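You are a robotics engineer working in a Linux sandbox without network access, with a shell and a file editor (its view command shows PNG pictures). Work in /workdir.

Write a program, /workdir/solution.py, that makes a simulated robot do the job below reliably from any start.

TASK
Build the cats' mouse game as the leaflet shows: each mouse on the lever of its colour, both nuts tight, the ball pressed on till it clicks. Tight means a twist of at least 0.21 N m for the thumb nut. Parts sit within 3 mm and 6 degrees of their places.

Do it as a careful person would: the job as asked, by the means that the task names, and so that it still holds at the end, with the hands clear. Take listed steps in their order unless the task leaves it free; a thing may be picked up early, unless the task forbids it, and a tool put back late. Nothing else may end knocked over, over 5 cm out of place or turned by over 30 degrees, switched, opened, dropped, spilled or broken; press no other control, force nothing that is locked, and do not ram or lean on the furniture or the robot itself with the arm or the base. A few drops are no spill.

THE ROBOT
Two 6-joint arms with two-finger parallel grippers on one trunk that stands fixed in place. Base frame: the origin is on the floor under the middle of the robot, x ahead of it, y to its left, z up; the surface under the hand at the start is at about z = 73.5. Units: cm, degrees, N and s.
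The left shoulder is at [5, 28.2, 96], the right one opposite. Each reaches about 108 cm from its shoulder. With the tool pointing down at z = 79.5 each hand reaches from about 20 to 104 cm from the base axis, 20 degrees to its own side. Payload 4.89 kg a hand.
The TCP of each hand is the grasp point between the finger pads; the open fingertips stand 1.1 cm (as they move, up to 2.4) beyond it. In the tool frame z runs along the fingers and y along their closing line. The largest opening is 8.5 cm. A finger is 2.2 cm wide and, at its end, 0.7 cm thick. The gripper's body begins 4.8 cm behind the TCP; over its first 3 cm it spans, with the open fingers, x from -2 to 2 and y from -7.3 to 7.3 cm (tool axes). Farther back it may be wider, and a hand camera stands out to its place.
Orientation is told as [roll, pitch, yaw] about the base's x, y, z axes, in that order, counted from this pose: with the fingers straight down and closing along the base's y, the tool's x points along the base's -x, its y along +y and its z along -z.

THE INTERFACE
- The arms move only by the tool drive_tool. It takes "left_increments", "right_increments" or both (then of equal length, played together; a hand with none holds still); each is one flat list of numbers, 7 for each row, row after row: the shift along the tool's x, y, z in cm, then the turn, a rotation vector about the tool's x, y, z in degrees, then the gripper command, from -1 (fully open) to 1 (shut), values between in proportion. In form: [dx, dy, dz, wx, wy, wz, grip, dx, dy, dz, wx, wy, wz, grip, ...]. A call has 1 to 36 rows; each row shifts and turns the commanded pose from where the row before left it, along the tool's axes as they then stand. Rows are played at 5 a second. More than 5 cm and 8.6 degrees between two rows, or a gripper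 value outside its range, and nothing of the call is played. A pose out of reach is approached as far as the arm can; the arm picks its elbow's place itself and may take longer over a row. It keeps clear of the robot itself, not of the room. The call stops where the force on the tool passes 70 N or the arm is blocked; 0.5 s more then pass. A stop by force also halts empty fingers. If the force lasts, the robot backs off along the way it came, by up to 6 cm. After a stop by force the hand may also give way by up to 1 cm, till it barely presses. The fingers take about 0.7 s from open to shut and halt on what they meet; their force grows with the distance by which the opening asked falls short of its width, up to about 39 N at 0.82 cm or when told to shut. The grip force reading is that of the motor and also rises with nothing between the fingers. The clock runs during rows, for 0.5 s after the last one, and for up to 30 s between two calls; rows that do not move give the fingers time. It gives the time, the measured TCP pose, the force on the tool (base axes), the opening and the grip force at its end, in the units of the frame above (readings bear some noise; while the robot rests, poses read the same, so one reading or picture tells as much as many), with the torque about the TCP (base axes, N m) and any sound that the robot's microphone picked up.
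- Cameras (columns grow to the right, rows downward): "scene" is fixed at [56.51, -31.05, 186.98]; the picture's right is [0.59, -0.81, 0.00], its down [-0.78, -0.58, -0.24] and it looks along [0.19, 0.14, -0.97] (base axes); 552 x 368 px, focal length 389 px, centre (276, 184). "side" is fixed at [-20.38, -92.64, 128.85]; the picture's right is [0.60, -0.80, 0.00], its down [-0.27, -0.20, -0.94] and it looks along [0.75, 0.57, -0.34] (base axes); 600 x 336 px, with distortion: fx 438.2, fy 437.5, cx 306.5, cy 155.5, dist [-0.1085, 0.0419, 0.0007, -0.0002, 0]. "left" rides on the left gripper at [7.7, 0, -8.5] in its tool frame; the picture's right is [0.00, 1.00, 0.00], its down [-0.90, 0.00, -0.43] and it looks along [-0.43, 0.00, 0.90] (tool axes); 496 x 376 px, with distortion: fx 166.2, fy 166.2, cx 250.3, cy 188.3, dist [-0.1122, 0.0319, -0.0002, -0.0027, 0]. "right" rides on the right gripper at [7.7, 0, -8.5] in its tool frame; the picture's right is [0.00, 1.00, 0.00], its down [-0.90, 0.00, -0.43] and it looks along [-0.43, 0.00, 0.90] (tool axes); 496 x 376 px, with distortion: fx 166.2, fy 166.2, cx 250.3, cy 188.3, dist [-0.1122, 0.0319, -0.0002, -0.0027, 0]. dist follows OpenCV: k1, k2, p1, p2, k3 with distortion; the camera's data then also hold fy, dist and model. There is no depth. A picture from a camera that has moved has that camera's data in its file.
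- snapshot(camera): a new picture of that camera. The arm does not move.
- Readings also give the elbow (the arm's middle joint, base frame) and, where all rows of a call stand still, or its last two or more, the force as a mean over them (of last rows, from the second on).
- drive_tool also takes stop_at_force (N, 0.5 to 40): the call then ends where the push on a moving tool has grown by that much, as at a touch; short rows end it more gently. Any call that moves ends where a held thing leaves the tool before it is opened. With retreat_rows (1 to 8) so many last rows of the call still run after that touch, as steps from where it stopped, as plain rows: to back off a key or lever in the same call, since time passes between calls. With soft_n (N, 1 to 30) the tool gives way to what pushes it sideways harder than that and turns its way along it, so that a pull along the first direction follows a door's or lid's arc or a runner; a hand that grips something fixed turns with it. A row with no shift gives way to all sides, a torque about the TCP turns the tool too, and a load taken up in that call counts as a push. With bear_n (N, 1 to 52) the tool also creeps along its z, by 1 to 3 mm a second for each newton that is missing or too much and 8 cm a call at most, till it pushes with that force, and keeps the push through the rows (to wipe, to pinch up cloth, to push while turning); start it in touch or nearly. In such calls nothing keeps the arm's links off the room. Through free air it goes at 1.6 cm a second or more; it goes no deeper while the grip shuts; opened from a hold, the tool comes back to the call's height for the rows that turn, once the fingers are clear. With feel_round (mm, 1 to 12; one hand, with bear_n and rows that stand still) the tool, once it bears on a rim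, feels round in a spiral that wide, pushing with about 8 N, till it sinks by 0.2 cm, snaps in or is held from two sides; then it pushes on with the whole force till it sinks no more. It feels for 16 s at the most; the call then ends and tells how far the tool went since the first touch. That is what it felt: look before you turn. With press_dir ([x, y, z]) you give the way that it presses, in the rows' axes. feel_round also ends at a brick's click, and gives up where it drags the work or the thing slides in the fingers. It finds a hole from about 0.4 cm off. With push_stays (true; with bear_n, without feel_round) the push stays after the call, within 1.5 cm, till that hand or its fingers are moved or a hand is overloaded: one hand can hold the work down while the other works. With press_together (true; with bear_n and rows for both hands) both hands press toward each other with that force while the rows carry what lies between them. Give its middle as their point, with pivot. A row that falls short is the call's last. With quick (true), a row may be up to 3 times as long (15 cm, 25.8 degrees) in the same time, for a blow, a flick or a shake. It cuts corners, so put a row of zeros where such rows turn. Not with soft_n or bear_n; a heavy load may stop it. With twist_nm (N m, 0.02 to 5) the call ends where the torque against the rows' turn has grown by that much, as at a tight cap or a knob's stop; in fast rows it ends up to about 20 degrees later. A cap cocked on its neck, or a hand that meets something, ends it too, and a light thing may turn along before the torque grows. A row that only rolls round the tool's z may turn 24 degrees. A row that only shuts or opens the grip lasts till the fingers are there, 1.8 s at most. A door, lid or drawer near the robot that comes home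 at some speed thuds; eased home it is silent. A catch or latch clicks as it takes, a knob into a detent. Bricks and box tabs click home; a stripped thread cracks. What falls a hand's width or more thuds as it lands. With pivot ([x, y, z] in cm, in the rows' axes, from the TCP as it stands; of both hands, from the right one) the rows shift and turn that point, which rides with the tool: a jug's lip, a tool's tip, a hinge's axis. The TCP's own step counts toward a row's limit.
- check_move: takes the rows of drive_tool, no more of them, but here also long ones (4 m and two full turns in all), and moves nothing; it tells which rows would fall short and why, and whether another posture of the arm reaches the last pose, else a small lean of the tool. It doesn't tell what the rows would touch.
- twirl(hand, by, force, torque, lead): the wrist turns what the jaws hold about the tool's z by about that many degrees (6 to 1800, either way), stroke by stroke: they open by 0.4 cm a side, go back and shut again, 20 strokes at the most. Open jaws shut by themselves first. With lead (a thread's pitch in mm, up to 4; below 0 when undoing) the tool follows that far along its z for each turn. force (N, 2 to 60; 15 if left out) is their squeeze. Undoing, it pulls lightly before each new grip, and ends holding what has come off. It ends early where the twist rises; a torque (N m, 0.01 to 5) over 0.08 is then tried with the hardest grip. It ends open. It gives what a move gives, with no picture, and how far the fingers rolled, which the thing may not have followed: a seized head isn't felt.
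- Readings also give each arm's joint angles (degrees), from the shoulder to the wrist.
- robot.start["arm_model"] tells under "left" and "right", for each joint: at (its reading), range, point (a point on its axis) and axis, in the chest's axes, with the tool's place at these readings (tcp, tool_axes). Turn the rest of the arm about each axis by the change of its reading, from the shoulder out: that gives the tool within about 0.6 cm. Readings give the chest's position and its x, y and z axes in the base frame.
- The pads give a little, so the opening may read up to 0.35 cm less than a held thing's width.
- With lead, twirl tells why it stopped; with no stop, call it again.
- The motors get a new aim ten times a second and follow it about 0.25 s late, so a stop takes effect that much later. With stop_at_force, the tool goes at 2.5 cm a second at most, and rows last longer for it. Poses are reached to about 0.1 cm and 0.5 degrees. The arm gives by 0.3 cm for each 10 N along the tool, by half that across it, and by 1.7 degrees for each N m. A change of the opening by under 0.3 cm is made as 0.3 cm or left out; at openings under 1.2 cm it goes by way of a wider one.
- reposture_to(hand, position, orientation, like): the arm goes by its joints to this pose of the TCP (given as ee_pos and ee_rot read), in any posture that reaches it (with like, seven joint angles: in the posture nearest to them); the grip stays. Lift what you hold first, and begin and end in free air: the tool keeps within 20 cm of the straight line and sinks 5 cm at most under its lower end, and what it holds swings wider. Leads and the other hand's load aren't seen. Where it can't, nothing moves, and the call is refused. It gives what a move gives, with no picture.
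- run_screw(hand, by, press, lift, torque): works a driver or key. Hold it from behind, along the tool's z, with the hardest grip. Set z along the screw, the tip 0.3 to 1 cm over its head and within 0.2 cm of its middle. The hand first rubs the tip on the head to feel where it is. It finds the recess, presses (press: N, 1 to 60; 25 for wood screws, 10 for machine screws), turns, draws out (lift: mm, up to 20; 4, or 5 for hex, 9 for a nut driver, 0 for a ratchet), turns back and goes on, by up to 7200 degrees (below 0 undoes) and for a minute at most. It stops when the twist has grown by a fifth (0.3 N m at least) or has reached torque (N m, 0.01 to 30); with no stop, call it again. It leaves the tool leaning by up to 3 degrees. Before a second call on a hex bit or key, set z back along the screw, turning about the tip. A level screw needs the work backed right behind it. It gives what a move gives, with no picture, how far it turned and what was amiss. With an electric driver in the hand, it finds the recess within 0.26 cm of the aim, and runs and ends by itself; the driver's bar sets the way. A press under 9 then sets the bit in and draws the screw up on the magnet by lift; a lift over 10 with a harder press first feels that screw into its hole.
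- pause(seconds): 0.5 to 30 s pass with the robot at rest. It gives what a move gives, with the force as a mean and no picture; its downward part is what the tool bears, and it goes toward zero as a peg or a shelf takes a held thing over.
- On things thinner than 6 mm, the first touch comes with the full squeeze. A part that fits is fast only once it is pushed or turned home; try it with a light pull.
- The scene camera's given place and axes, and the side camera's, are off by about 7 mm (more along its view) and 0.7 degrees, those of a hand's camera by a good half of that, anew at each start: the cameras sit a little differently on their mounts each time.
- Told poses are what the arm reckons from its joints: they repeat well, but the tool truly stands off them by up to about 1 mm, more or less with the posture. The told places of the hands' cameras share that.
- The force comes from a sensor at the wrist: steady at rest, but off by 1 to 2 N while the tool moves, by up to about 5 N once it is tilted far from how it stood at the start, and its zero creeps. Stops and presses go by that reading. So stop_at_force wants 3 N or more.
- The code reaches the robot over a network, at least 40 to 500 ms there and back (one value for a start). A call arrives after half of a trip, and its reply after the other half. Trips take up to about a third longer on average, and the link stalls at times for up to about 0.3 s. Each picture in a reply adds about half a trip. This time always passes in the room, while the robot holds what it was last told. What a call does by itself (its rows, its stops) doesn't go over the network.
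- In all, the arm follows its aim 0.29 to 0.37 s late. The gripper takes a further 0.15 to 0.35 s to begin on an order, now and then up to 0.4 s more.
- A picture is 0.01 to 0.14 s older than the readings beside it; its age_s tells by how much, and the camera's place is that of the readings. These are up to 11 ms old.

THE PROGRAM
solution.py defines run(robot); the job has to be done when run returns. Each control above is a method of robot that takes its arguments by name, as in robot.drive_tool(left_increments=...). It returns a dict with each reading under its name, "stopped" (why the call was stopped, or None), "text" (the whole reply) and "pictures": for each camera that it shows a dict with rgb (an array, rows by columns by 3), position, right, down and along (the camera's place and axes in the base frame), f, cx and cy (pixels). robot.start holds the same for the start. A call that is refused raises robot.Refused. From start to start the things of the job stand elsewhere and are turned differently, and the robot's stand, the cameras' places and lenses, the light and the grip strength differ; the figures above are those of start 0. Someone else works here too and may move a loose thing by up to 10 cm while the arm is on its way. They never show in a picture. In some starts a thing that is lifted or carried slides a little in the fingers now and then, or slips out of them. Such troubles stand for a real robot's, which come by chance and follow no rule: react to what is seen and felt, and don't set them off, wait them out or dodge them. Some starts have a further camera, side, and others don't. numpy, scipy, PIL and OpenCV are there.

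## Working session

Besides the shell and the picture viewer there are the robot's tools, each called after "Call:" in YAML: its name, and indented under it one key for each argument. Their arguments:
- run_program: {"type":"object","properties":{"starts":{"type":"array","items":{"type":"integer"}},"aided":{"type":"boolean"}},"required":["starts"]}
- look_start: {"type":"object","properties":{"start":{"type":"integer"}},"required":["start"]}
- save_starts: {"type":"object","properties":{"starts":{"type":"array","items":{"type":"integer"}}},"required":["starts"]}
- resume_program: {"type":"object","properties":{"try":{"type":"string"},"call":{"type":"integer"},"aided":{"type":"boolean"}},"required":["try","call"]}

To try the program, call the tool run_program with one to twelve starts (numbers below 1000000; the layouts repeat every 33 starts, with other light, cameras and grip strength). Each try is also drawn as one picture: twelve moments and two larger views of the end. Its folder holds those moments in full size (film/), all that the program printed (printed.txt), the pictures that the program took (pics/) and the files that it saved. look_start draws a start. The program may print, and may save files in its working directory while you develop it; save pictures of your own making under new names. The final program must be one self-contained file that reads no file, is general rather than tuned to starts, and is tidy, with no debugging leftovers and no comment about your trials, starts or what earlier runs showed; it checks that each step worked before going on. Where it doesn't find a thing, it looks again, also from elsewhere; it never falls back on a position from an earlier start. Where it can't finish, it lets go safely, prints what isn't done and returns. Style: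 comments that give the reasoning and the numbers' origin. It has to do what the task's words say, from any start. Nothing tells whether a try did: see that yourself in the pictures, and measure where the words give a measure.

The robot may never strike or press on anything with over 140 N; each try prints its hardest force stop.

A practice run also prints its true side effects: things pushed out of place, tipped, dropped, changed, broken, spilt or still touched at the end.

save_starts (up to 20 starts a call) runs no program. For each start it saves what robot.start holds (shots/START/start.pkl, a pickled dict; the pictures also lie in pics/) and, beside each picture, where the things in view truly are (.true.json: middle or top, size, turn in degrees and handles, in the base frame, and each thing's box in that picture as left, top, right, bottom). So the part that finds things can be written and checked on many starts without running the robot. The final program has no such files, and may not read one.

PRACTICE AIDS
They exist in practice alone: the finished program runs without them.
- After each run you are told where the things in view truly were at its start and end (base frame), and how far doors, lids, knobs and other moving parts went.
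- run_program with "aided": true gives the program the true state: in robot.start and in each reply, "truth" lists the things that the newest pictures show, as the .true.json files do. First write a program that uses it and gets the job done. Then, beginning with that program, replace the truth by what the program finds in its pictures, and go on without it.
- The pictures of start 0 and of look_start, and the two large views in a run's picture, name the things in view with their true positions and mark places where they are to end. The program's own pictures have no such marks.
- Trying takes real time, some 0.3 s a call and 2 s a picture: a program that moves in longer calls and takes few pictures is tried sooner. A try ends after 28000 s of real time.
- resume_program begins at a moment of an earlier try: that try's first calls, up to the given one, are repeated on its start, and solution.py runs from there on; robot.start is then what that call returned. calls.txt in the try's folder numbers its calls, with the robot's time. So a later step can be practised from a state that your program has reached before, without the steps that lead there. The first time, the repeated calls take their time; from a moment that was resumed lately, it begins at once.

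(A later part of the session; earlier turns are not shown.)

Call:
run_program:
  starts: [99,100,101,102,103,104,105,106,107,108]
  aided: true

```text
start 99: the program ran to its end; ended at 1869 s after 689 calls; force stops 0; side effects: none; picture: runs/051_start99/film.png
truly, at the start (base frame, cm): beech base middle [88.7, -18.0, 83.8], turned -90.0 degrees; red lever middle [91.0, 13.8, 75.7], turned -90.0 degrees; red mouse middle [62.5, -34.4, 74.8], turned -85.0 degrees; yellow lever middle [91.0, 6.3, 75.7], turned -90.0 degrees; yellow mouse middle [79.3, 16.4, 76.6], turned 163.0 degrees; green lever middle [91.0, -42.3, 75.7], turned -90.0 degrees; green mouse middle [64.3, -48.7, 75.7], turned 166.0 degrees; blue lever middle [92.0, -50.1, 75.7], turned 102.0 degrees; blue mouse middle [79.6, 30.4, 75.7], turned -68.0 degrees; keeper bar middle [88.0, 21.5, 75.0], turned 0.0 degrees; back wall middle [88.0, -57.5, 77.1], turned 0.0 degrees; side block middle [63.5, 12.3, 76.7], turned 120.0 degrees; side block middle [74.4, -0.2, 77.1], turned 0.0 degrees; cheese lid middle [72.1, -18.6, 75.0], turned -90.0 degrees; beige sisal drum middle [72.0, 15.8, 76.4], turned -180.0 degrees; teal sisal drum middle [63.2, -55.9, 75.5], turned 96.0 degrees
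truly, at the end (base frame, cm): beech base middle [81.9, -18.1, 83.8], turned -90.0 degrees; red lever middle [80.1, -6.1, 78.6], turned -89.0 degrees; red mouse middle [86.3, -6.1, 80.7], turned -91.0 degrees; yellow lever middle [80.2, -11.1, 78.6], turned -90.0 degrees; yellow mouse middle [86.3, -11.1, 80.7], turned -92.0 degrees; green lever middle [80.2, -16.1, 78.6], turned -90.0 degrees; green mouse middle [86.4, -16.2, 80.7], turned -90.0 degrees; blue lever middle [80.2, -21.1, 78.6], turned -90.0 degrees; blue mouse middle [86.5, -21.2, 80.7], turned -90.0 degrees; keeper bar middle [78.8, -13.6, 79.7], turned -90.0 degrees; back wall middle [90.5, -13.5, 78.6], turned 90.0 degrees; side block middle [86.4, -24.9, 78.6], turned -90.0 degrees; side block middle [86.4, -2.4, 78.6], turned -90.0 degrees; cheese lid middle [86.3, -13.6, 82.0], turned 90.0 degrees; beige sisal drum middle [80.0, -32.1, 85.9], turned 150.0 degrees; teal sisal drum middle [79.9, -32.1, 81.9], turned 127.0 degrees
Setback: the cheese lid is not where it was.
Setback: the pink ball is not in the fingers.
The game is built.

start 100: the program ran to its end; ended at 1588 s after 620 calls; force stops 0; side effects: none; picture: runs/051_start100/film.png
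truly, at the start (base frame, cm): beech base middle [88.7, -8.0, 83.8], turned -90.0 degrees; red lever middle [91.0, 23.8, 75.7], turned -90.0 degrees; red mouse middle [63.2, -21.4, 75.7], turned 62.0 degrees; yellow lever middle [91.0, 16.3, 75.7], turned -90.0 degrees; yellow mouse middle [62.9, 27.2, 74.8], turned -91.0 degrees; green lever middle [91.0, -32.3, 75.7], turned -90.0 degrees; green mouse middle [77.3, -40.2, 76.6], turned -129.0 degrees; blue lever middle [91.0, -39.8, 75.7], turned -90.0 degrees; blue mouse middle [89.8, 31.7, 76.6], turned -133.0 degrees; keeper bar middle [90.1, 39.7, 74.1], turned -7.0 degrees; back wall middle [89.3, -50.7, 77.1], turned 21.0 degrees; side block middle [63.4, 7.3, 76.2], turned 42.0 degrees; side block middle [74.4, 9.8, 77.1], turned 0.0 degrees; cheese lid middle [72.1, -8.6, 75.0], turned -90.0 degrees; beige sisal drum middle [71.2, 46.3, 75.5], turned -177.0 degrees; teal sisal drum middle [68.9, -30.5, 76.4], turned 127.0 degrees
truly, at the end (base frame, cm): beech base middle [78.3, -8.2, 83.8], turned -90.0 degrees; red lever middle [76.7, 3.8, 78.6], turned -90.0 degrees; red mouse middle [83.0, 3.7, 80.7], turned -91.0 degrees; yellow lever middle [76.7, -1.2, 78.6], turned -90.0 degrees; yellow mouse middle [82.9, -1.2, 80.7], turned -89.0 degrees; green lever middle [76.7, -6.2, 78.6], turned -90.0 degrees; green mouse middle [82.8, -6.3, 80.7], turned -88.0 degrees; blue lever middle [76.7, -11.2, 78.6], turned -90.0 degrees; blue mouse middle [82.9, -11.3, 80.7], turned -91.0 degrees; keeper bar middle [75.4, -3.7, 79.7], turned -90.0 degrees; back wall middle [87.0, -3.8, 78.6], turned 90.0 degrees; side block middle [82.9, 7.5, 78.6], turned 90.0 degrees; side block middle [82.8, -15.1, 78.6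], turned -90.0 degrees; cheese lid middle [82.9, -3.8, 82.0], turned -90.0 degrees; beige sisal drum middle [76.3, -22.2, 85.9], turned 137.0 degrees; teal sisal drum middle [76.2, -22.3, 81.9], turned 109.0 degrees
The game is built.

start 101: the program ran to its end; ended at 1694 s after 680 calls; force stops 0; side effects: none; picture: runs/051_start101/film.png
truly, at the start (base frame, cm): beech base middle [93.7, -3.0, 83.8], turned -90.0 degrees; red lever middle [96.0, 28.8, 75.7], turned -90.0 degrees; red mouse middle [68.1, -46.1, 75.7], turned -65.0 degrees; yellow lever middle [96.0, 21.3, 75.7], turned -90.0 degrees; yellow mouse middle [69.6, 23.3, 75.7], turned -158.0 degrees; green lever middle [96.0, -27.3, 75.7], turned -90.0 degrees; green mouse middle [81.2, -39.0, 76.6], turned -95.0 degrees; blue lever middle [96.0, -34.8, 75.7], turned -90.0 degrees; blue mouse middle [93.9, 46.1, 75.7], turned -136.0 degrees; keeper bar middle [93.8, 38.1, 75.0], turned 1.0 degrees; back wall middle [93.0, -42.5, 77.1], turned 0.0 degrees; side block middle [73.9, 14.8, 77.1], turned 0.0 degrees; side block middle [79.4, 14.8, 77.1], turned 0.0 degrees; cheese lid middle [77.1, -3.6, 75.0], turned -90.0 degrees; beige sisal drum middle [75.5, 50.6, 75.5], turned -163.0 degrees; teal sisal drum middle [70.5, -23.8, 76.2], turned -133.0 degrees
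truly, at the end (base frame, cm): beech base middle [76.9, -3.0, 83.7], turned -90.0 degrees; red lever middle [75.3, 9.1, 78.5], turned -89.0 degrees; red mouse middle [81.4, 9.3, 80.7], turned -89.0 degrees; yellow lever middle [75.3, 4.0, 78.5], turned -90.0 degrees; yellow mouse middle [81.3, 4.1, 80.7], turned -90.0 degrees; green lever middle [75.2, -0.9, 78.5], turned -90.0 degrees; green mouse middle [81.4, -0.9, 80.7], turned -90.0 degrees; blue lever middle [75.2, -6.0, 78.5], turned -90.0 degrees; blue mouse middle [81.4, -6.0, 80.7], turned -89.0 degrees; keeper bar middle [73.9, 1.5, 79.5], turned -90.0 degrees; back wall middle [85.5, 1.4, 78.7], turned 90.0 degrees; side block middle [81.5, 12.8, 78.6], turned -90.0 degrees; side block middle [81.4, -9.8, 78.6], turned -90.0 degrees; cheese lid middle [81.4, 1.5, 81.9], turned -90.0 degrees; beige sisal drum middle [74.8, -17.1, 85.8], turned 91.0 degrees; teal sisal drum middle [74.8, -17.0, 81.8], turned -120.0 degrees
The game is built.

start 102: the program ran to its end; ended at 1913 s after 735 calls; force stops 0; side effects: none; picture: runs/051_start102/film.png
truly, at the start (base frame, cm): beech base middle [88.7, -13.0, 83.8], turned -90.0 degrees; red lever middle [91.0, 18.8, 75.7], turned -90.0 degrees; red mouse middle [64.1, -20.3, 75.7], turned -164.0 degrees; yellow lever middle [91.0, 11.3, 75.7], turned -90.0 degrees; yellow mouse middle [70.4, 23.4, 76.6], turned -116.0 degrees; green lever middle [91.0, -37.3, 75.7], turned -90.0 degrees; green mouse middle [77.0, -44.9, 76.6], turned -94.0 degrees; blue lever middle [91.0, -44.8, 75.7], turned -90.0 degrees; blue mouse middle [78.2, 11.3, 76.6], turned -90.0 degrees; keeper bar middle [88.0, 26.5, 75.0], turned 0.0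 degrees; back wall middle [88.0, -52.5, 77.1], turned 0.0 degrees; side block middle [64.2, -13.6, 76.8], turned -62.0 degrees; side block middle [74.4, 4.8, 77.1], turned 0.0 degrees; cheese lid middle [72.1, -13.6, 75.0], turned -90.0 degrees; beige sisal drum middle [64.0, 19.1, 76.0], turned 171.0 degrees; teal sisal drum middle [64.2, -32.6, 76.0], turned -21.0 degrees
truly, at the end (base frame, cm): beech base middle [80.4, -13.3, 83.8], turned -90.0 degrees; red lever middle [78.7, -1.3, 78.6], turned -90.0 degrees; red mouse middle [84.9, -1.3, 80.7], turned -89.0 degrees; yellow lever middle [78.7, -6.4, 78.6], turned -90.0 degrees; yellow mouse middle [84.9, -6.4, 80.7], turned -90.0 degrees; green lever middle [78.8, -11.3, 78.6], turned -90.0 degrees; green mouse middle [84.9, -11.3, 80.7], turned -89.0 degrees; blue lever middle [78.7, -16.3, 78.6], turned -90.0 degrees; blue mouse middle [85.0, -16.2, 80.7], turned -89.0 degrees; keeper bar middle [77.3, -8.8, 79.7], turned -90.0 degrees; back wall middle [89.0, -8.7, 78.6], turned -90.0 degrees; side block middle [84.9, -20.1, 78.6], turned 90.0 degrees; side block middle [84.8, 2.6, 78.6], turned 90.0 degrees; cheese lid middle [84.8, -8.9, 82.0], turned -90.0 degrees; beige sisal drum middle [78.5, -27.3, 85.9], turned 110.0 degrees; teal sisal drum middle [78.3, -27.3, 81.9], turned -16.0 degrees
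Setback: the white block is not in the fingers.
Setback: the white wall is not in the fingers.
The game is built.

start 103: the program ran to its end; ended at 2051 s after 753 calls; force stops 0; side effects: none; picture: runs/051_start103/film.png
truly, at the start (base frame, cm): beech base middle [88.7, 2.0, 83.8], turned -90.0 degrees; red lever middle [91.0, 33.8, 75.7], turned -90.0 degrees; red mouse middle [78.2, -22.3, 76.6], turned -90.0 degrees; yellow lever middle [91.0, 26.3, 75.7], turned -90.0 degrees; yellow mouse middle [81.0, 46.1, 76.6], turned -17.0 degrees; green lever middle [91.0, -22.3, 75.7], turned -90.0 degrees; green mouse middle [71.3, -40.3, 76.6], turned -119.0 degrees; blue lever middle [91.0, -29.8, 75.7], turned -90.0 degrees; blue mouse middle [75.5, 46.6, 76.6], turned 126.0 degrees; keeper bar middle [88.0, 41.5, 75.0], turned 0.0 degrees; back wall middle [90.0, -34.7, 77.1], turned -3.0 degrees; side block middle [61.4, -12.9, 74.7], turned -165.0 degrees; side block middle [74.4, 19.8, 77.1], turned 0.0 degrees; cheese lid middle [72.1, 1.4, 75.0], turned -90.0 degrees; beige sisal drum middle [65.1, 36.8, 76.1], turned -158.0 degrees; teal sisal drum middle [67.9, -24.6, 76.4], turned 94.0 degrees
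truly, at the end (base frame, cm): beech base middle [79.3, 1.8, 83.8], turned -90.0 degrees; red lever middle [77.6, 13.9, 78.6], turned -91.0 degrees; red mouse middle [83.8, 13.8, 80.7], turned -89.0 degrees; yellow lever middle [77.6, 8.9, 78.6], turned -91.0 degrees; yellow mouse middle [83.7, 8.8, 80.7], turned -92.0 degrees; green lever middle [77.6, 3.8, 78.6], turned -91.0 degrees; green mouse middle [83.8, 3.6, 80.7], turned -90.0 degrees; blue lever middle [77.5, -1.2, 78.6], turned -90.0 degrees; blue mouse middle [83.7, -1.2, 80.7], turned -89.0 degrees; keeper bar middle [76.3, 6.3, 79.7], turned -90.0 degrees; back wall middle [87.9, 6.3, 78.6], turned 90.0 degrees; side block middle [83.8, -5.0, 78.6], turned 90.0 degrees; side block middle [83.8, 17.6, 78.6], turned -91.0 degrees; cheese lid middle [83.8, 6.2, 82.0], turned -90.0 degrees; beige sisal drum middle [77.3, -12.2, 85.9], turned -176.0 degrees; teal sisal drum middle [77.2, -12.2, 81.9], turned 107.0 degrees
Setback: the white block is not in the fingers.
Setback: the brass nut is not in the fingers.
Setback: the teal drum is not in the fingers.
Setback: the teal drum is not in the fingers.
The game is built.

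start 104: the program ran to its end; ended at 3449 s after 1289 calls; force stops 0; side effects: none; picture: runs/051_start104/film.png
truly, at the start (base frame, cm): beech base middle [88.7, -18.0, 83.8], turned -90.0 degrees; red lever middle [90.1, 14.7, 75.7], turned 90.0 degrees; red mouse middle [63.8, -22.4, 75.7], turned -157.0 degrees; yellow lever middle [91.0, 6.3, 75.7], turned -90.0 degrees; yellow mouse middle [87.0, 33.2, 75.7], turned -46.0 degrees; green lever middle [68.8, -37.5, 75.7], turned -89.0 degrees; green mouse middle [78.2, -48.3, 76.6], turned -90.0 degrees; blue lever middle [91.0, -49.8, 75.7], turned -90.0 degrees; blue mouse middle [78.2, 6.3, 76.6], turned -90.0 degrees; keeper bar middle [88.0, 21.5, 75.0], turned 0.0 degrees; back wall middle [88.0, -57.5, 77.1], turned 0.0 degrees; side block middle [68.9, -0.2, 77.1], turned 0.0 degrees; side block middle [63.1, -6.9, 76.2], turned -178.0 degrees; cheese lid middle [72.1, -18.6, 75.0], turned -90.0 degrees; beige sisal drum middle [71.0, 8.0, 76.4], turned -90.0 degrees; teal sisal drum middle [69.4, -44.6, 76.4], turned -118.0 degrees
truly, at the end (base frame, cm): beech base middle [81.7, -18.1, 83.8], turned -90.0 degrees; red lever middle [80.0, -6.0, 78.6], turned -89.0 degrees; red mouse middle [86.2, -6.0, 80.7], turned -89.0 degrees; yellow lever middle [80.0, -11.1, 78.6], turned -90.0 degrees; yellow mouse middle [86.1, -11.0, 80.7], turned -88.0 degrees; green lever middle [80.0, -16.0, 78.6], turned -89.0 degrees; green mouse middle [86.2, -16.0, 80.7], turned -88.0 degrees; blue lever middle [80.1, -21.1, 78.6], turned -90.0 degrees; blue mouse middle [86.2, -21.0, 80.7], turned -88.0 degrees; keeper bar middle [78.7, -13.6, 79.7], turned -89.0 degrees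; back wall middle [90.3, -13.5, 78.6], turned 90.0 degrees; side block middle [86.3, -24.8, 78.6], turned 91.0 degrees; side block middle [86.1, -2.3, 78.6], turned -90.0 degrees; cheese lid middle [86.2, -13.5, 82.0], turned -89.0 degrees; beige sisal drum middle [79.9, -32.1, 85.9], turned -119.0 degrees; teal sisal drum middle [79.9, -32.1, 81.9], turned -103.0 degrees
Setback: the red lever is not in the fingers.
Setback: the red lever is not in the fingers.
Setback: the left arm did not get where it should.
Setback: the fingers have no room at the red lever.
Setback: the fingers have no room at the red lever.
Setback: the left arm did not get where it should.
Setback: the yellow mouse was not found.
Setback: the yellow mouse was not found.
Setback: the blue mouse is not in the fingers.
The game is built.

start 105: the program ran to its end; ended at 1810 s after 666 calls; force stops 0; side effects: none; picture: runs/051_start105/film.png
truly, at the start (base frame, cm): beech base middle [88.7, -18.0, 83.8], turned -90.0 degrees; red lever middle [91.0, 13.8, 75.7], turned -90.0 degrees; red mouse middle [62.7, -30.0, 75.7], turned -22.0 degrees; yellow lever middle [91.0, 6.3, 75.7], turned -90.0 degrees; yellow mouse middle [88.6, 31.1, 75.7], turned 34.0 degrees; green lever middle [91.0, -42.3, 75.7], turned -90.0 degrees; green mouse middle [78.2, -48.3, 76.6], turned -90.0 degrees; blue lever middle [91.0, -49.8, 75.7], turned -90.0 degrees; blue mouse middle [64.0, 5.3, 75.7], turned -120.0 degrees; keeper bar middle [82.3, 30.7, 74.8], turned -98.0 degrees; back wall middle [88.0, -57.5, 77.1], turned 0.0 degrees; side block middle [64.0, -23.6, 76.2], turned 7.0 degrees; side block middle [74.4, -0.2, 77.1], turned 0.0 degrees; cheese lid middle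 [72.1, -18.6, 75.0], turned -90.0 degrees; beige sisal drum middle [64.7, 33.1, 75.5], turned -87.0 degrees; teal sisal drum middle [66.6, -38.0, 76.4], turned 11.0 degrees
truly, at the end (base frame, cm): beech base middle [81.8, -18.0, 83.8], turned -90.0 degrees; red lever middle [80.2, -6.1, 78.6], turned -91.0 degrees; red mouse middle [86.3, -6.2, 80.7], turned -93.0 degrees; yellow lever middle [80.2, -11.0, 78.6], turned -90.0 degrees; yellow mouse middle [86.4, -10.9, 80.7], turned -92.0 degrees; green lever middle [80.1, -16.1, 78.6], turned -91.0 degrees; green mouse middle [86.2, -16.1, 80.7], turned -89.0 degrees; blue lever middle [80.1, -21.0, 78.6], turned -89.0 degrees; blue mouse middle [86.3, -20.9, 80.7], turned -90.0 degrees; keeper bar middle [78.9, -13.4, 79.7], turned 90.0 degrees; back wall middle [90.4, -13.7, 78.6], turned 89.0 degrees; side block middle [86.2, -24.9, 78.6], turned 90.0 degrees; side block middle [86.5, -2.3, 78.6], turned 89.0 degrees; cheese lid middle [86.4, -13.5, 82.0], turned -91.0 degrees; beige sisal drum middle [79.6, -32.0, 85.9], turned -133.0 degrees; teal sisal drum middle [79.6, -32.0, 81.9], turned 25.0 degrees
Setback: the green lever is not where it was.
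The game is built.

start 106: the program ran to its end; ended at 2621 s after 957 calls; force stops 0; side effects: none; picture: runs/051_start106/film.png
truly, at the start (base frame, cm): beech base middle [88.7, -18.0, 83.8], turned -90.0 degrees; red lever middle [91.0, 13.8, 75.7], turned -90.0 degrees; red mouse middle [71.2, -36.3, 76.6], turned 19.0 degrees; yellow lever middle [91.0, 6.3, 75.7], turned -90.0 degrees; yellow mouse middle [78.4, 32.6, 75.7], turned -175.0 degrees; green lever middle [91.0, -42.3, 75.7], turned -90.0 degrees; green mouse middle [78.6, -52.0, 76.6], turned -73.0 degrees; blue lever middle [95.5, -49.9, 75.7], turned 82.0 degrees; blue mouse middle [77.0, 26.9, 76.6], turned -96.0 degrees; keeper bar middle [88.0, 21.5, 75.0], turned 0.0 degrees; back wall middle [88.0, -57.5, 77.1], turned 0.0 degrees; side block middle [63.4, -23.8, 76.2], turned 92.0 degrees; side block middle [74.4, -0.2, 77.1], turned 0.0 degrees; cheese lid middle [72.1, -18.6, 75.0], turned -90.0 degrees; beige sisal drum middle [68.6, 19.5, 76.4], turned -9.0 degrees; teal sisal drum middle [71.9, -46.3, 76.4], turned -103.0 degrees
truly, at the end (base frame, cm): beech base middle [81.6, -18.1, 83.8], turned -90.0 degrees; red lever middle [80.0, -6.1, 78.6], turned -90.0 degrees; red mouse middle [86.2, -6.2, 80.7], turned -90.0 degrees; yellow lever middle [80.0, -11.1, 78.6], turned -90.0 degrees; yellow mouse middle [86.1, -11.1, 80.7], turned -90.0 degrees; green lever middle [80.0, -16.1, 78.6], turned -90.0 degrees; green mouse middle [86.1, -16.1, 80.7], turned -87.0 degrees; blue lever middle [80.0, -21.0, 78.6], turned -90.0 degrees; blue mouse middle [86.2, -21.1, 80.7], turned -88.0 degrees; keeper bar middle [78.6, -13.6, 79.7], turned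 -90.0 degrees; back wall middle [90.2, -13.5, 78.6], turned 90.0 degrees; side block middle [86.2, -24.8, 78.6], turned 90.0 degrees; side block middle [86.2, -2.3, 78.6], turned 90.0 degrees; cheese lid middle [86.1, -13.6, 82.0], turned -90.0 degrees; beige sisal drum middle [79.6, -32.0, 85.9], turned -40.0 degrees; teal sisal drum middle [79.5, -32.1, 81.9], turned -88.0 degrees
Setback: the green lever is not in the fingers.
Setback: the green lever was not gripped as planned.
Setback: the green lever could not be set down.
Setback: the green lever could not be set down.
Setback: the teal drum is not in the fingers.
The game is built.

start 107: the program ran to its end; ended at 1943 s after 667 calls; force stops 0; side effects: none; picture: runs/051_start107/film.png
truly, at the start (base frame, cm): beech base middle [88.7, -18.0, 83.8], turned -90.0 degrees; red lever middle [91.0, 13.8, 75.7], turned -90.0 degrees; red mouse middle [78.2, -39.4, 76.6], turned -171.0 degrees; yellow lever middle [91.0, 6.3, 75.7], turned -90.0 degrees; yellow mouse middle [74.7, 14.3, 76.6], turned -157.0 degrees; green lever middle [91.0, -42.3, 75.7], turned -90.0 degrees; green mouse middle [77.2, -51.6, 76.6], turned 178.0 degrees; blue lever middle [91.0, -49.8, 75.7], turned -90.0 degrees; blue mouse middle [78.2, 6.3, 76.6], turned -90.0 degrees; keeper bar middle [80.4, 21.1, 75.0], turned -179.0 degrees; back wall middle [97.4, -60.5, 77.1], turned -30.0 degrees; side block middle [63.4, -4.8, 76.2], turned -124.0 degrees; side block middle [63.5, 18.2, 76.2], turned -4.0 degrees; cheese lid middle [72.1, -18.6, 75.0], turned -90.0 degrees; beige sisal drum middle [79.8, 27.7, 76.3], turned 90.0 degrees; teal sisal drum middle [64.6, -40.9, 76.0], turned -32.0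 degrees
truly, at the end (base frame, cm): beech base middle [81.9, -18.2, 83.8], turned -90.0 degrees; red lever middle [80.1, -6.3, 78.6], turned -90.0 degrees; red mouse middle [86.3, -6.4, 80.7], turned -89.0 degrees; yellow lever middle [80.1, -11.3, 78.6], turned -89.0 degrees; yellow mouse middle [86.3, -11.2, 80.7], turned -90.0 degrees; green lever middle [80.2, -16.3, 78.6], turned -90.0 degrees; green mouse middle [86.4, -16.3, 80.7], turned -89.0 degrees; blue lever middle [80.2, -21.2, 78.6], turned -89.0 degrees; blue mouse middle [86.3, -21.1, 80.7], turned -86.0 degrees; keeper bar middle [78.9, -13.8, 79.7], turned 90.0 degrees; back wall middle [90.4, -13.7, 78.6], turned 90.0 degrees; side block middle [86.3, -2.4, 78.6], turned -89.0 degrees; side block middle [86.5, -25.0, 78.6], turned 90.0 degrees; cheese lid middle [86.3, -13.7, 82.0], turned -90.0 degrees; beige sisal drum middle [80.0, -32.3, 85.9], turned -60.0 degrees; teal sisal drum middle [80.0, -32.3, 81.9], turned -29.0 degrees
Setback: the red lever is not where it was.
The game is built.

start 108: the program ran to its end; ended at 2091 s after 771 calls; force stops 0; side effects: none; picture: runs/051_start108/film.png
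truly, at the start (base frame, cm): beech base middle [88.7, -3.0, 83.8], turned -90.0 degrees; red lever middle [91.4, 43.7, 75.4], turned -103.0 degrees; red mouse middle [62.4, -3.6, 74.8], turned -86.0 degrees; yellow lever middle [91.0, 21.3, 75.7], turned -90.0 degrees; yellow mouse middle [69.1, 47.0, 75.7], turned -99.0 degrees; green lever middle [91.0, -27.3, 75.7], turned -90.0 degrees; green mouse middle [64.4, -42.6, 75.7], turned 21.0 degrees; blue lever middle [95.2, -36.7, 75.7], turned -96.0 degrees; blue mouse middle [86.1, 51.5, 75.7], turned -82.0 degrees; keeper bar middle [88.0, 36.5, 75.0], turned 0.0 degrees; back wall middle [88.0, -42.5, 77.1], turned 0.0 degrees; side block middle [61.5, 19.1, 74.7], turned -173.0 degrees; side block middle [74.4, 14.8, 77.1], turned 0.0 degrees; cheese lid middle [72.1, -3.6, 75.0], turned -90.0 degrees; beige sisal drum middle [71.0, 23.0, 76.4], turned -90.0 degrees; teal sisal drum middle [65.0, -28.3, 76.1], turned -103.0 degrees
truly, at the end (base frame, cm): beech base middle [77.2, -3.1, 83.8], turned -90.0 degrees; red lever middle [75.5, 8.8, 78.6], turned -90.0 degrees; red mouse middle [81.7, 8.8, 80.7], turned -90.0 degrees; yellow lever middle [75.5, 4.0, 78.6], turned -90.0 degrees; yellow mouse middle [81.7, 4.0, 80.7], turned -86.0 degrees; green lever middle [75.5, -1.1, 78.6], turned -89.0 degrees; green mouse middle [81.7, -1.0, 80.7], turned -89.0 degrees; blue lever middle [75.5, -6.1, 78.6], turned -90.0 degrees; blue mouse middle [81.7, -6.1, 80.7], turned -87.0 degrees; keeper bar middle [74.1, 1.4, 79.7], turned -90.0 degrees; back wall middle [85.8, 1.5, 78.6], turned 90.0 degrees; side block middle [81.6, -9.9, 78.6], turned -90.0 degrees; side block middle [81.6, 12.7, 78.6],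 turned -90.0 degrees; cheese lid middle [81.7, 1.3, 82.0], turned -90.0 degrees; beige sisal drum middle [75.2, -17.1, 85.9], turned -105.0 degrees; teal sisal drum middle [75.2, -17.1, 81.9], turned -104.0 degrees
Setback: the white wall could not be set down.
The game is built.
```

```bash
cd /workdir; for s in 99 100 101 102 103 104 105 106 107 108; do echo "== $s"; grep -E "twirl|press .*snap|slip on|!!!!|twist" runs/051_start$s/log.txt | sed -E 's/\[.stopped: //' | cut -c1-170; done | head -90
```

```text
== 99
[468]    twirl [-0.05  0.05  0.14] [   0.9    0.4 -129.2] ['fingers rolled: 1030.0', 'strokes: 7']
[473]    twirl [-0.11  0.01 -0.09] [  0.8   1.  -34.4] ['fingers rolled: 976.0', 'strokes: 8', 'stopped: the twist at the wrist rose to the torque asked for']
[521]    twirl [-0.14 -0.01  0.26] [  -0.2    0.8 -150.3] ['fingers rolled: 1050.0', 'strokes: 7']
[526]    twirl [-0.07  0.05 -0.07] [ -0.3   0.9 -19.5] ['fingers rolled: 970.0', 'strokes: 8', 'stopped: the twist at the wrist rose to the torque asked for']
[678]    slip on 0 0.27 0.6 [0.01 0.02 0.27] [-0.1 -0.4  0.7] False
[685]    press 18 [ 0.03 -0.04  0.07] [-1.5 -0.2 16.9] snap
== 100
[441]    twirl [-0.08 -0.05  0.12] [  -0.8   -0.9 -170.2] ['fingers rolled: 1070.0', 'strokes: 7']
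[446]    twirl [-0.11 -0.05 -0.16] [0.6 1.9 3.4] ['fingers rolled: 937.0', 'strokes: 8', 'stopped: the twist at the wrist rose to the torque asked for']
[478]    twirl [-0.11  0.    0.02] [  -0.8   -0.1 -140.1] ['fingers rolled: 1040.0', 'strokes: 7']
[483]    twirl [-0.18  0.   -0.17] [  0.2   1.2 -28.9] ['fingers rolled: 964.0', 'strokes: 8', 'stopped: the twist at the wrist rose to the torque asked for']
[609]    slip on 0 0.3 0.1 [-0.02  0.08  0.3 ] [-0.6 -0.7 -0.6] False
[616]    press 18 [-0.01  0.06  0.  ] [-2.2 -0.1 15.8] snap
== 101
[271]    twist -3.0
[285]    twist -15.5
[503]    twirl [-0.16  0.08  0.08] [   0.     0.7 -159.6] ['fingers rolled: 1060.0', 'strokes: 7']
[508]    twirl [-0.13  0.1  -0.2 ] [  0.4   0.1 -16.6] ['fingers rolled: 954.0', 'strokes: 8', 'stopped: the twist at the wrist rose to the torque asked for']
[540]    twirl [-0.03  0.04  0.17] [   0.4    0.2 -139.9] ['fingers rolled: 1040.0', 'strokes: 7']
[545]    twirl [-0.16  0.04 -0.15] [  0.3   1.1 -31.8] ['fingers rolled: 965.0', 'strokes: 8', 'stopped: the twist at the wrist rose to the torque asked for']
[668]    slip on 0 0.21 1.4 [-0.04  0.04  0.21] [-0.1 -0.2  1.4] False
[676]    press 26 [ 0.12  0.01 -0.07] [-2.7 -1.7 25.9] snap
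== 102
[538]    twirl [-0.08 -0.01  0.06] [   0.2    0.9 -169.6] ['fingers rolled: 1070.0', 'strokes: 7']
[543]    twirl [-0.05 -0.01 -0.23] [ 0.3 -1.1 15.2] ['fingers rolled: 936.0', 'strokes: 8', 'stopped: the twist at the wrist rose to the torque asked for']
[575]    twirl [-0.01  0.01  0.28] [  -0.5   -0.1 -149.8] ['fingers rolled: 1050.0', 'strokes: 7']
[580]    twirl [-0.03  0.04 -0.  ] [ -0.2   1.  -32.6] ['fingers rolled: 967.0', 'strokes: 8', 'stopped: the twist at the wrist rose to the torque asked for']
[723]    slip on 0 0.32 0.7 [0.02 0.03 0.32] [0.4 1.  0.7] False
[731]    press 26 [ 0.02 -0.01  0.08] [-4.5  0.2 26.6] snap
== 103
[488]    twirl [-0.07  0.04  0.11] [   0.2    0.3 -158.9] ['fingers rolled: 1060.0', 'strokes: 7']
[493]    twirl [-0.07  0.03 -0.13] [  0.8   0.1 -16.3] ['fingers rolled: 955.0', 'strokes: 8', 'stopped: the twist at the wrist rose to the torque asked for']
[549]    twirl [-0.08  0.05  0.04] [   0.1    0.4 -130. ] ['fingers rolled: 1030.0', 'strokes: 7']
[554]    twirl [-0.08  0.05 -0.23] [ -0.1   0.8 -42.4] ['fingers rolled: 977.0', 'strokes: 8', 'stopped: the twist at the wrist rose to the torque asked for']
[742]    slip on 0.01 0.28 1.2 [-0.05 -0.    0.26] [-0.1  0.5 -0.6] False
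[749]    press 18 [-0.06  0.01  0.04] [-2.7 -0.3 17. ] snap
== 104
[248] !!!! stopped stopped in row 28 (left hand): the arm was blocked (forearm on something outside); the commanded pose is now the measured one
[248] !!!! the left forearm leant on something, up to 77 N stopped in row 28 (left hand): the arm was blocked (forearm on something outside); the commanded pose is now th
[417] !!!! stopped stopped in row 20 (left hand): the arm was blocked (forearm on something outside); the commanded pose is now the measured one
[417] !!!! the left forearm leant on something, up to 27 N stopped in row 20 (left hand): the arm was blocked (forearm on something outside); the commanded pose is now th
[418] !!!! the left forearm leant on something, up to 8 N None
[1102]    twirl [-0.13 -0.01  0.21] [  -0.4   -0.5 -130.6] ['fingers rolled: 1030.0', 'strokes: 7']
[1107]    twirl [-0.18 -0.02 -0.08] [ -0.4   0.3 -57.2] ['fingers rolled: 976.0', 'strokes: 8', 'stopped: the twist at the wrist rose to the torque asked for']
[1138]    twirl [-0.08  0.05  0.06] [  -0.3    0.3 -149.5] ['fingers rolled: 1050.0', 'strokes: 7']
[1143]    twirl [-0.07  0.03 -0.07] [  0.    0.5 -78.9] ['fingers rolled: 799.0', 'strokes: 7']
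[1148]    twirl [-0.09 -0.04 -0.09] [ -0.3  -0.3 -87.4] ['fingers rolled: 103.0', 'strokes: 3', 'stopped: the twist at the wrist rose to the torque asked for']
[1278]    slip on 0 0.33 3.1 [-0.03 -0.04  0.33] [0.6 0.  0. ] False
[1285]    press 18 [ 0.02 -0.06  0.15] [-2.7 -0.4 16.7] snap
== 105
[461]    twirl [-0.17 -0.02  0.19] [   0.1    0.6 -131. ] ['fingers rolled: 1030.0', 'strokes: 7']
[466]    twirl [-0.08  0.03 -0.13] [  0.4   1.4 -44. ] ['fingers rolled: 976.0', 'strokes: 8', 'stopped: the twist at the wrist rose to the torque asked for']
[497]    twirl [-0.07  0.1   0.15] [  -0.6    0.3 -150.2] ['fingers rolled: 1050.0', 'strokes: 7']
[502]    twirl [-0.09  0.11 -0.09] [ -0.3   0.3 -51.2] ['fingers rolled: 995.0', 'strokes: 8', 'stopped: the twist at the wrist rose to the torque asked for']
[655]    slip on 0.07 0.42 0.5 [-0.05 -0.02  0.35] [ 0.1  0.7 -0.1] False
[662]    press 18 [-0.07 -0.05  0.02] [-2.5 -0.6 17.5] snap
== 106
[724]    twirl [ 0.03 -0.13  0.08] [  -0.7    0.  -129.2] ['fingers rolled: 1030.0', 'strokes: 7']
[729]    twirl [ 0.09 -0.1  -0.19] [ -0.6   0.5 -42.9] ['fingers rolled: 975.0', 'strokes: 8', 'stopped: the twist at the wrist rose to the torque asked for']
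[760]    twirl [-0.02  0.07  0.22] [  -0.6    0.3 -150.3] ['fingers rolled: 1050.0', 'strokes: 7']
[765]    twirl [-0.09  0.07 -0.15] [ -0.4   1.2 -17.1] ['fingers rolled: 969.0', 'strokes: 8', 'stopped: the twist at the wrist rose to the torque asked for']
[946]    slip on 0.03 0.35 0.5 [-0.06  0.02  0.32] [ 0.2 -0.4  0.8] False
[953]    press 18 [-0.09  0.11  0.05] [-1.   0.7 15.7] snap
== 107
[452]    twirl [-0.03  0.13  0.04] [  -0.2    0.4 -130.4] ['fingers rolled: 1030.0', 'strokes: 7']
[457]    twirl [-0.07  0.1  -0.23] [  0.1   1.  -37.5] ['fingers rolled: 975.0', 'strokes: 8', 'stopped: the twist at the wrist rose to the torque asked for']
[488]    twirl [-0.03  0.02  0.25] [  -0.4   -0.4 -149.6] ['fingers rolled: 1050.0', 'strokes: 7']
[493]    twirl [-0.01 -0.01 -0.06] [ -0.1   1.2 -33.5] ['fingers rolled: 970.0', 'strokes: 8', 'stopped: the twist at the wrist rose to the torque asked for']
[656]    slip on 0.05 0.37 0.2 [-0.03  0.07  0.32] [ 0.8  1.7 -0.1] False
[663]    press 18 [-0.04  0.02  0.01] [-1.2  1.2 16.4] snap
== 108
[362]    twist -4.1
[376]    twist 8.2
[390]    twist -7.7
[592]    twirl [-0.    0.07  0.11] [  -0.1    0.5 -160.2] ['fingers rolled: 1060.0', 'strokes: 7']
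[597]    twirl [ 0.06  0.04 -0.23] [  0.3   1.1 -16. ] ['fingers rolled: 953.0', 'strokes: 8', 'stopped: the twist at the wrist rose to the torque asked for']
[629]    twirl [-0.1   0.07  0.25] [  -0.3   -0.1 -139.6] ['fingers rolled: 1040.0', 'strokes: 7']
[634]    twirl [-0.04  0.06 -0.14] [ -0.4   1.6 -36.5] ['fingers rolled: 984.0', 'strokes: 8', 'stopped: the twist at the wrist rose to the torque asked for']
[760]    slip on 0.03 0.36 1.7 [-0.02  0.06  0.32] [-1.1 -0.1  0.5] False
[767]    press 18 [-0.03  0.01  0.11] [-4.7 -1.4 17.6] snap
```

```bash
cd /workdir && awk '/step \(.lever., .yellow/{exit} {print}' runs/051_start104/log.txt | cut -c1-200 | head -90
```

```text
[43] ===== surveyed ('', '') t=75
[43] ===== step ('lever', 'red') t=75
[48] holds white block [68.91 -0.14 77.14] [-19.79  17.92   2.74] merit 0.95 lean 0 flat True
[54] take white block left angles [-0.03 -0.05 -0.07] shift [-0.06 -0.03  0.03] 0.0deg merit 0.97
[57]    width 5.6 5.6 off [0.01 0.02 0.07] [-0.17  0.25  0.37] F [-0.5  1.2  0.1] None
[57]    draw in [8.92 1.17 1.82] 0.78 1.72
[60]    set down [-0.05 -0.03  0.06] True
[67] holds green lever [ 68.81 -37.46  75.69] [-19.91 -19.41   1.29] merit 0.86 lean 0 flat True
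[70] take green lever right angles [0.22 0.01 1.37] shift [-0.01  0.01  0.01] 0.2deg merit 0.91
[73]    width 2.0 2.0 off [ 0.05 -0.03 -0.01] [-0.32  0.11  0.13] F [ 0.2  0.6 -0.2] None
[73]    draw in [ 9.91 -1.31  0.85] 0.79 1.78
[76]    set down [-0.01 -0.01  0.08] True
[82] holds cheese lid [ 72.09 -18.53  74.99] [-16.62  -0.48   0.59] merit 0.96 lean 0 flat True
[85] take cheese lid right angles [-0.27  0.06 89.8 ] shift [ 0.   -0.01  0.  ] 0.2deg merit 0.93
[88]    width 5.6 5.6 off [-0.05  0.12 -0.  ] [-0.03  0.16 -0.2 ] F [-0.3  0.  -0.3] None
[90]    set down [-0.09  0.03  0.62] True
[96] base [ 88.71 -17.96  74.44] [-0.04 -0.28 -0.2 ] [0.8]
[99] take beech base right angles [-0.05 -0.24 -0.14] shift [0.01 0.   0.01] 0.1deg merit 0.84
[102]    width 2.75 2.75 off [ 0.07  0.06 -0.02] [0.15 0.26 0.14] F [ 0.2 -1.6 -0.6] None
[103]    drag beech base None [ 1.2 -1.1 -3.3]
[109] base [ 81.69 -18.05  74.37] [ 0.15 -0.05  0.13] [0.77]
[114] holds red lever [90.15 14.62 75.72] [ 8.53 32.66  1.26] merit 0.86 lean 0 flat True
[114] plan red lever [90.15 14.62 75.72] merit 0.86 lean 0 flat True None
[117] take red lever left angles [ 0.11 -0.39 -0.35] shift [0.01 0.05 0.03] 0.3deg merit 0.89
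[120]    width 2.0 2.0 off [ 0.02 -0.02 -0.03] [-0.31  0.11  0.05] F [-0.4  0.2 -0.5] None
[122]    set down [0.07 0.04 0.05] True
[128] holds red lever [94.   37.84 74.81] [12.43 55.87  0.28] merit 0.82 lean 0 flat True
[128] plan red lever [94.   37.84 74.81] merit 0.82 lean 0 flat True 0.9
[131] take red lever left angles [  0.15   0.16 -90.38] shift [ 0.03 -0.01  0.03] 0.2deg merit 0.93
[134]    width 2.0 2.0 off [-0.04 -0.06 -0.02] [-0.25 -0.04  0.38] F [ 0.1  2.1 -0.1] None
[136] SETBACK the red lever is not in the fingers 
[141] base [ 81.7  -18.06  74.45] [0.03 0.04 0.04] [0.8]
[141] ===== step ('lever', 'red') t=364
[158] holds red lever [91.29 36.37 74.4 ] [ 9.63 54.42 -0.06] merit 0.83 lean 176 flat True
[158] plan red lever [91.29 36.37 74.4 ] merit 0.83 lean 176 flat True None
[161] take red lever left angles [  0.01 -34.05 -38.13] shift [ 0.05 -0.01  0.02] 0.1deg merit 0.87
[164]    width 2.0 2.0 off [ 0.02 -0.04  0.04] [0.27 0.15 0.11] F [-0.6  1.7  0.5] None
[166]    hand over left [73.67 17.65 83.41] [ 0.4 64.9 65.7] [72.2  14.42 88.15] [  0.4  -65.1   64.97]
[171]    width 2.0 2.0 off [ 0.08 -0.05  0.05] [-0.07  0.3  -0.03] F [-0.4 -1.1 -2.9] None
[176]    set down [0.05 0.04 0.23] True
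[182] holds red lever [ 84.11 -42.05  75.7 ] [  2.39 -23.99   1.27] merit 0.83 lean 0 flat True
[182] plan red lever [ 84.11 -42.05  75.7 ] merit 0.83 lean 0 flat True None
[185] take red lever right angles [ 0.2  -5.28  0.15] shift [0.02 0.01 0.02] 0.4deg merit 0.88
[188]    width 2.0 2.0 off [0.02 0.02 0.01] [ 0.01 -0.08  0.05] F [ 0.  -0.4  2.4] None
[190]    set down [ 0.05 -0.01  0.2 ] True
[196] holds red lever [ 96.07 -36.11  75.68] [ 14.35 -18.06   1.25] merit 0.85 lean 0 flat True
[196] plan red lever [ 96.07 -36.11  75.68] merit 0.85 lean 0 flat True None
[199] take red lever right angles [  -0.03    0.24 -105.35] shift [-0.01 -0.01  0.03] 0.2deg merit 0.94
[202]    width 2.0 2.0 off [ 0.03 -0.03  0.1 ] [0.03 0.34 0.15] F [ 0.1 -0.4  0.2] None
[204]    set down [-0.12  0.03 -0.  ] True
[210] holds red lever [ 89.78 -42.05  75.69] [  8.06 -24.     1.26] merit 0.89 lean 0 flat True
[210] plan red lever [ 89.78 -42.05  75.69] merit 0.89 lean 0 flat True 0.2
[213] take red lever right angles [ 0.14  0.06 -0.08] shift [0.01 0.01 0.02] 0.1deg merit 0.92
[216]    width 2.0 2.0 off [ 0.03 -0.01  0.01] [-0.34 -0.14  0.08] F [ 0.8 -0.1  0.3] None
[218] SETBACK the red lever is not in the fingers 
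[222] base [ 81.69 -18.03  74.46] [ 0.07 -0.08  0.08] [0.77]
[222] ===== step ('lever', 'red') t=576
[228] base [ 81.74 -18.03  74.48] [ 0.01 -0.21 -0.01] [0.81]
[238] holds red lever [ 99.36 -10.01  75.69] [17.63  8.02  1.14] merit 0.74 lean 133 flat True
[238] plan red lever [ 99.36 -10.01  75.69] merit 0.74 lean 133 flat True None
[241] take red lever right angles [ 43.35   0.51 -93.93] shift [ 0.02  0.01 -0.02] 0.6deg merit 0.81
[244]    width 1.19 1.05 off [-0.07 -0.01  0.04] [-0.05 -0.22  0.25] F [ 0.2 -1.4  0.6] None
[247]    hand over right [74.91 21.28 85.21] [-45.    0.  155.1] [70.8  26.59 84.88] [ 45.    0.  155.1]
[248] !!!! stopped stopped in row 28 (left hand): the arm was blocked (forearm on something outside); the commanded pose is now the measured one
[248] !!!! the left forearm leant on something, up to 77 N stopped in row 28 (left hand): the arm was blocked (forearm on something outside); the commanded pose is now the measured one
[248] SETBACK the left arm did not get where it should 
[252]    set down [-0.08 -0.01  0.08] True
[258] base [ 81.69 -18.05  74.47] [0.1  0.02 0.07] [0.79]
[258] ===== step ('lever', 'red') t=713
[268] holds red lever [98.08 -9.88 75.25] [16.4   8.15  0.77] merit 0.84 lean 176 flat True
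[268] nudge red lever ('right', array([97.33, -9.58, 79.06]), array([ -7.93, -18.42,   1.29]), array([-1.67, -2.49,  0.  ]))
[271]    touch [-0.05 -0.08  0.35] [ 1.  -0.9  1.3]
[272]    press [-0.06 -0.07  0.34] [ 0.1 -1.2  4.3]
[273]    slid [-1.72 -2.59  0.17] [ 0.1 -0.6  0.4] None
[278] holds red lever [ 98.41 -10.29  75.25] [16.74  7.74  0.77] merit 0.80 lean 176 flat True
[278] nudge red lever ('right', array([97.67, -9.98, 79.1 ]), array([ -7.93, -18.42,   1.29]), array([-2.49, -1.67,  0.  ]))
[281]    touch [-0.05  0.    0.29] [ 0.7 -0.7  1.6]
[282]    press [-0.06  0.    0.29] [ 0.2 -0.9  2.7]
[283]    slid [-2.59 -1.77  0.09] [ 0.7 -0.6  0.6] None
[288] holds red lever [ 98.77 -10.65  75.26] [17.09  7.39  0.77] merit 0.82 lean 176 flat True
[288] nudge red lever ('right', array([ 97.37, -10.07,  79.13]), array([-17.8 , -36.43,   5.9 ]), array([-2.94, -0.59,  0.  ]))
[291]    touch [ 0.03 -0.03  0.24] [-0.1 -0.9  1.2]
[292]    press [ 0.01 -0.03  0.23] [-0.3 -1.6  4.5]
[293]    slid [-2.91 -0.59  0.07] [-0.2 -1.4  1.1] None
[298] holds red lever [ 99.14 -10.78  75.27] [17.46  7.25  0.79] merit 0.84 lean 176 flat True
[298] nudge red lever ('right', array([ 97.74, -10.2 ,  79.15]), array([-17.8 , -36.43,   5.9 ]), array([-3.74, -2.5 ,  0.  ]))
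[301]    touch [ 0.04 -0.02  0.22] [ 0.3 -0.7  1.4]
[302]    press [ 0.04 -0.02  0.21] [-0.4 -1.6  4.1]
[303]    slid [-3.64 -2.47  0.01] [ 0.2 -0.9  1. ] None
[308] holds red lever [ 99.53 -11.11  75.29] [17.85  6.93  0.81] merit 0.85 lean 176 flat True
```

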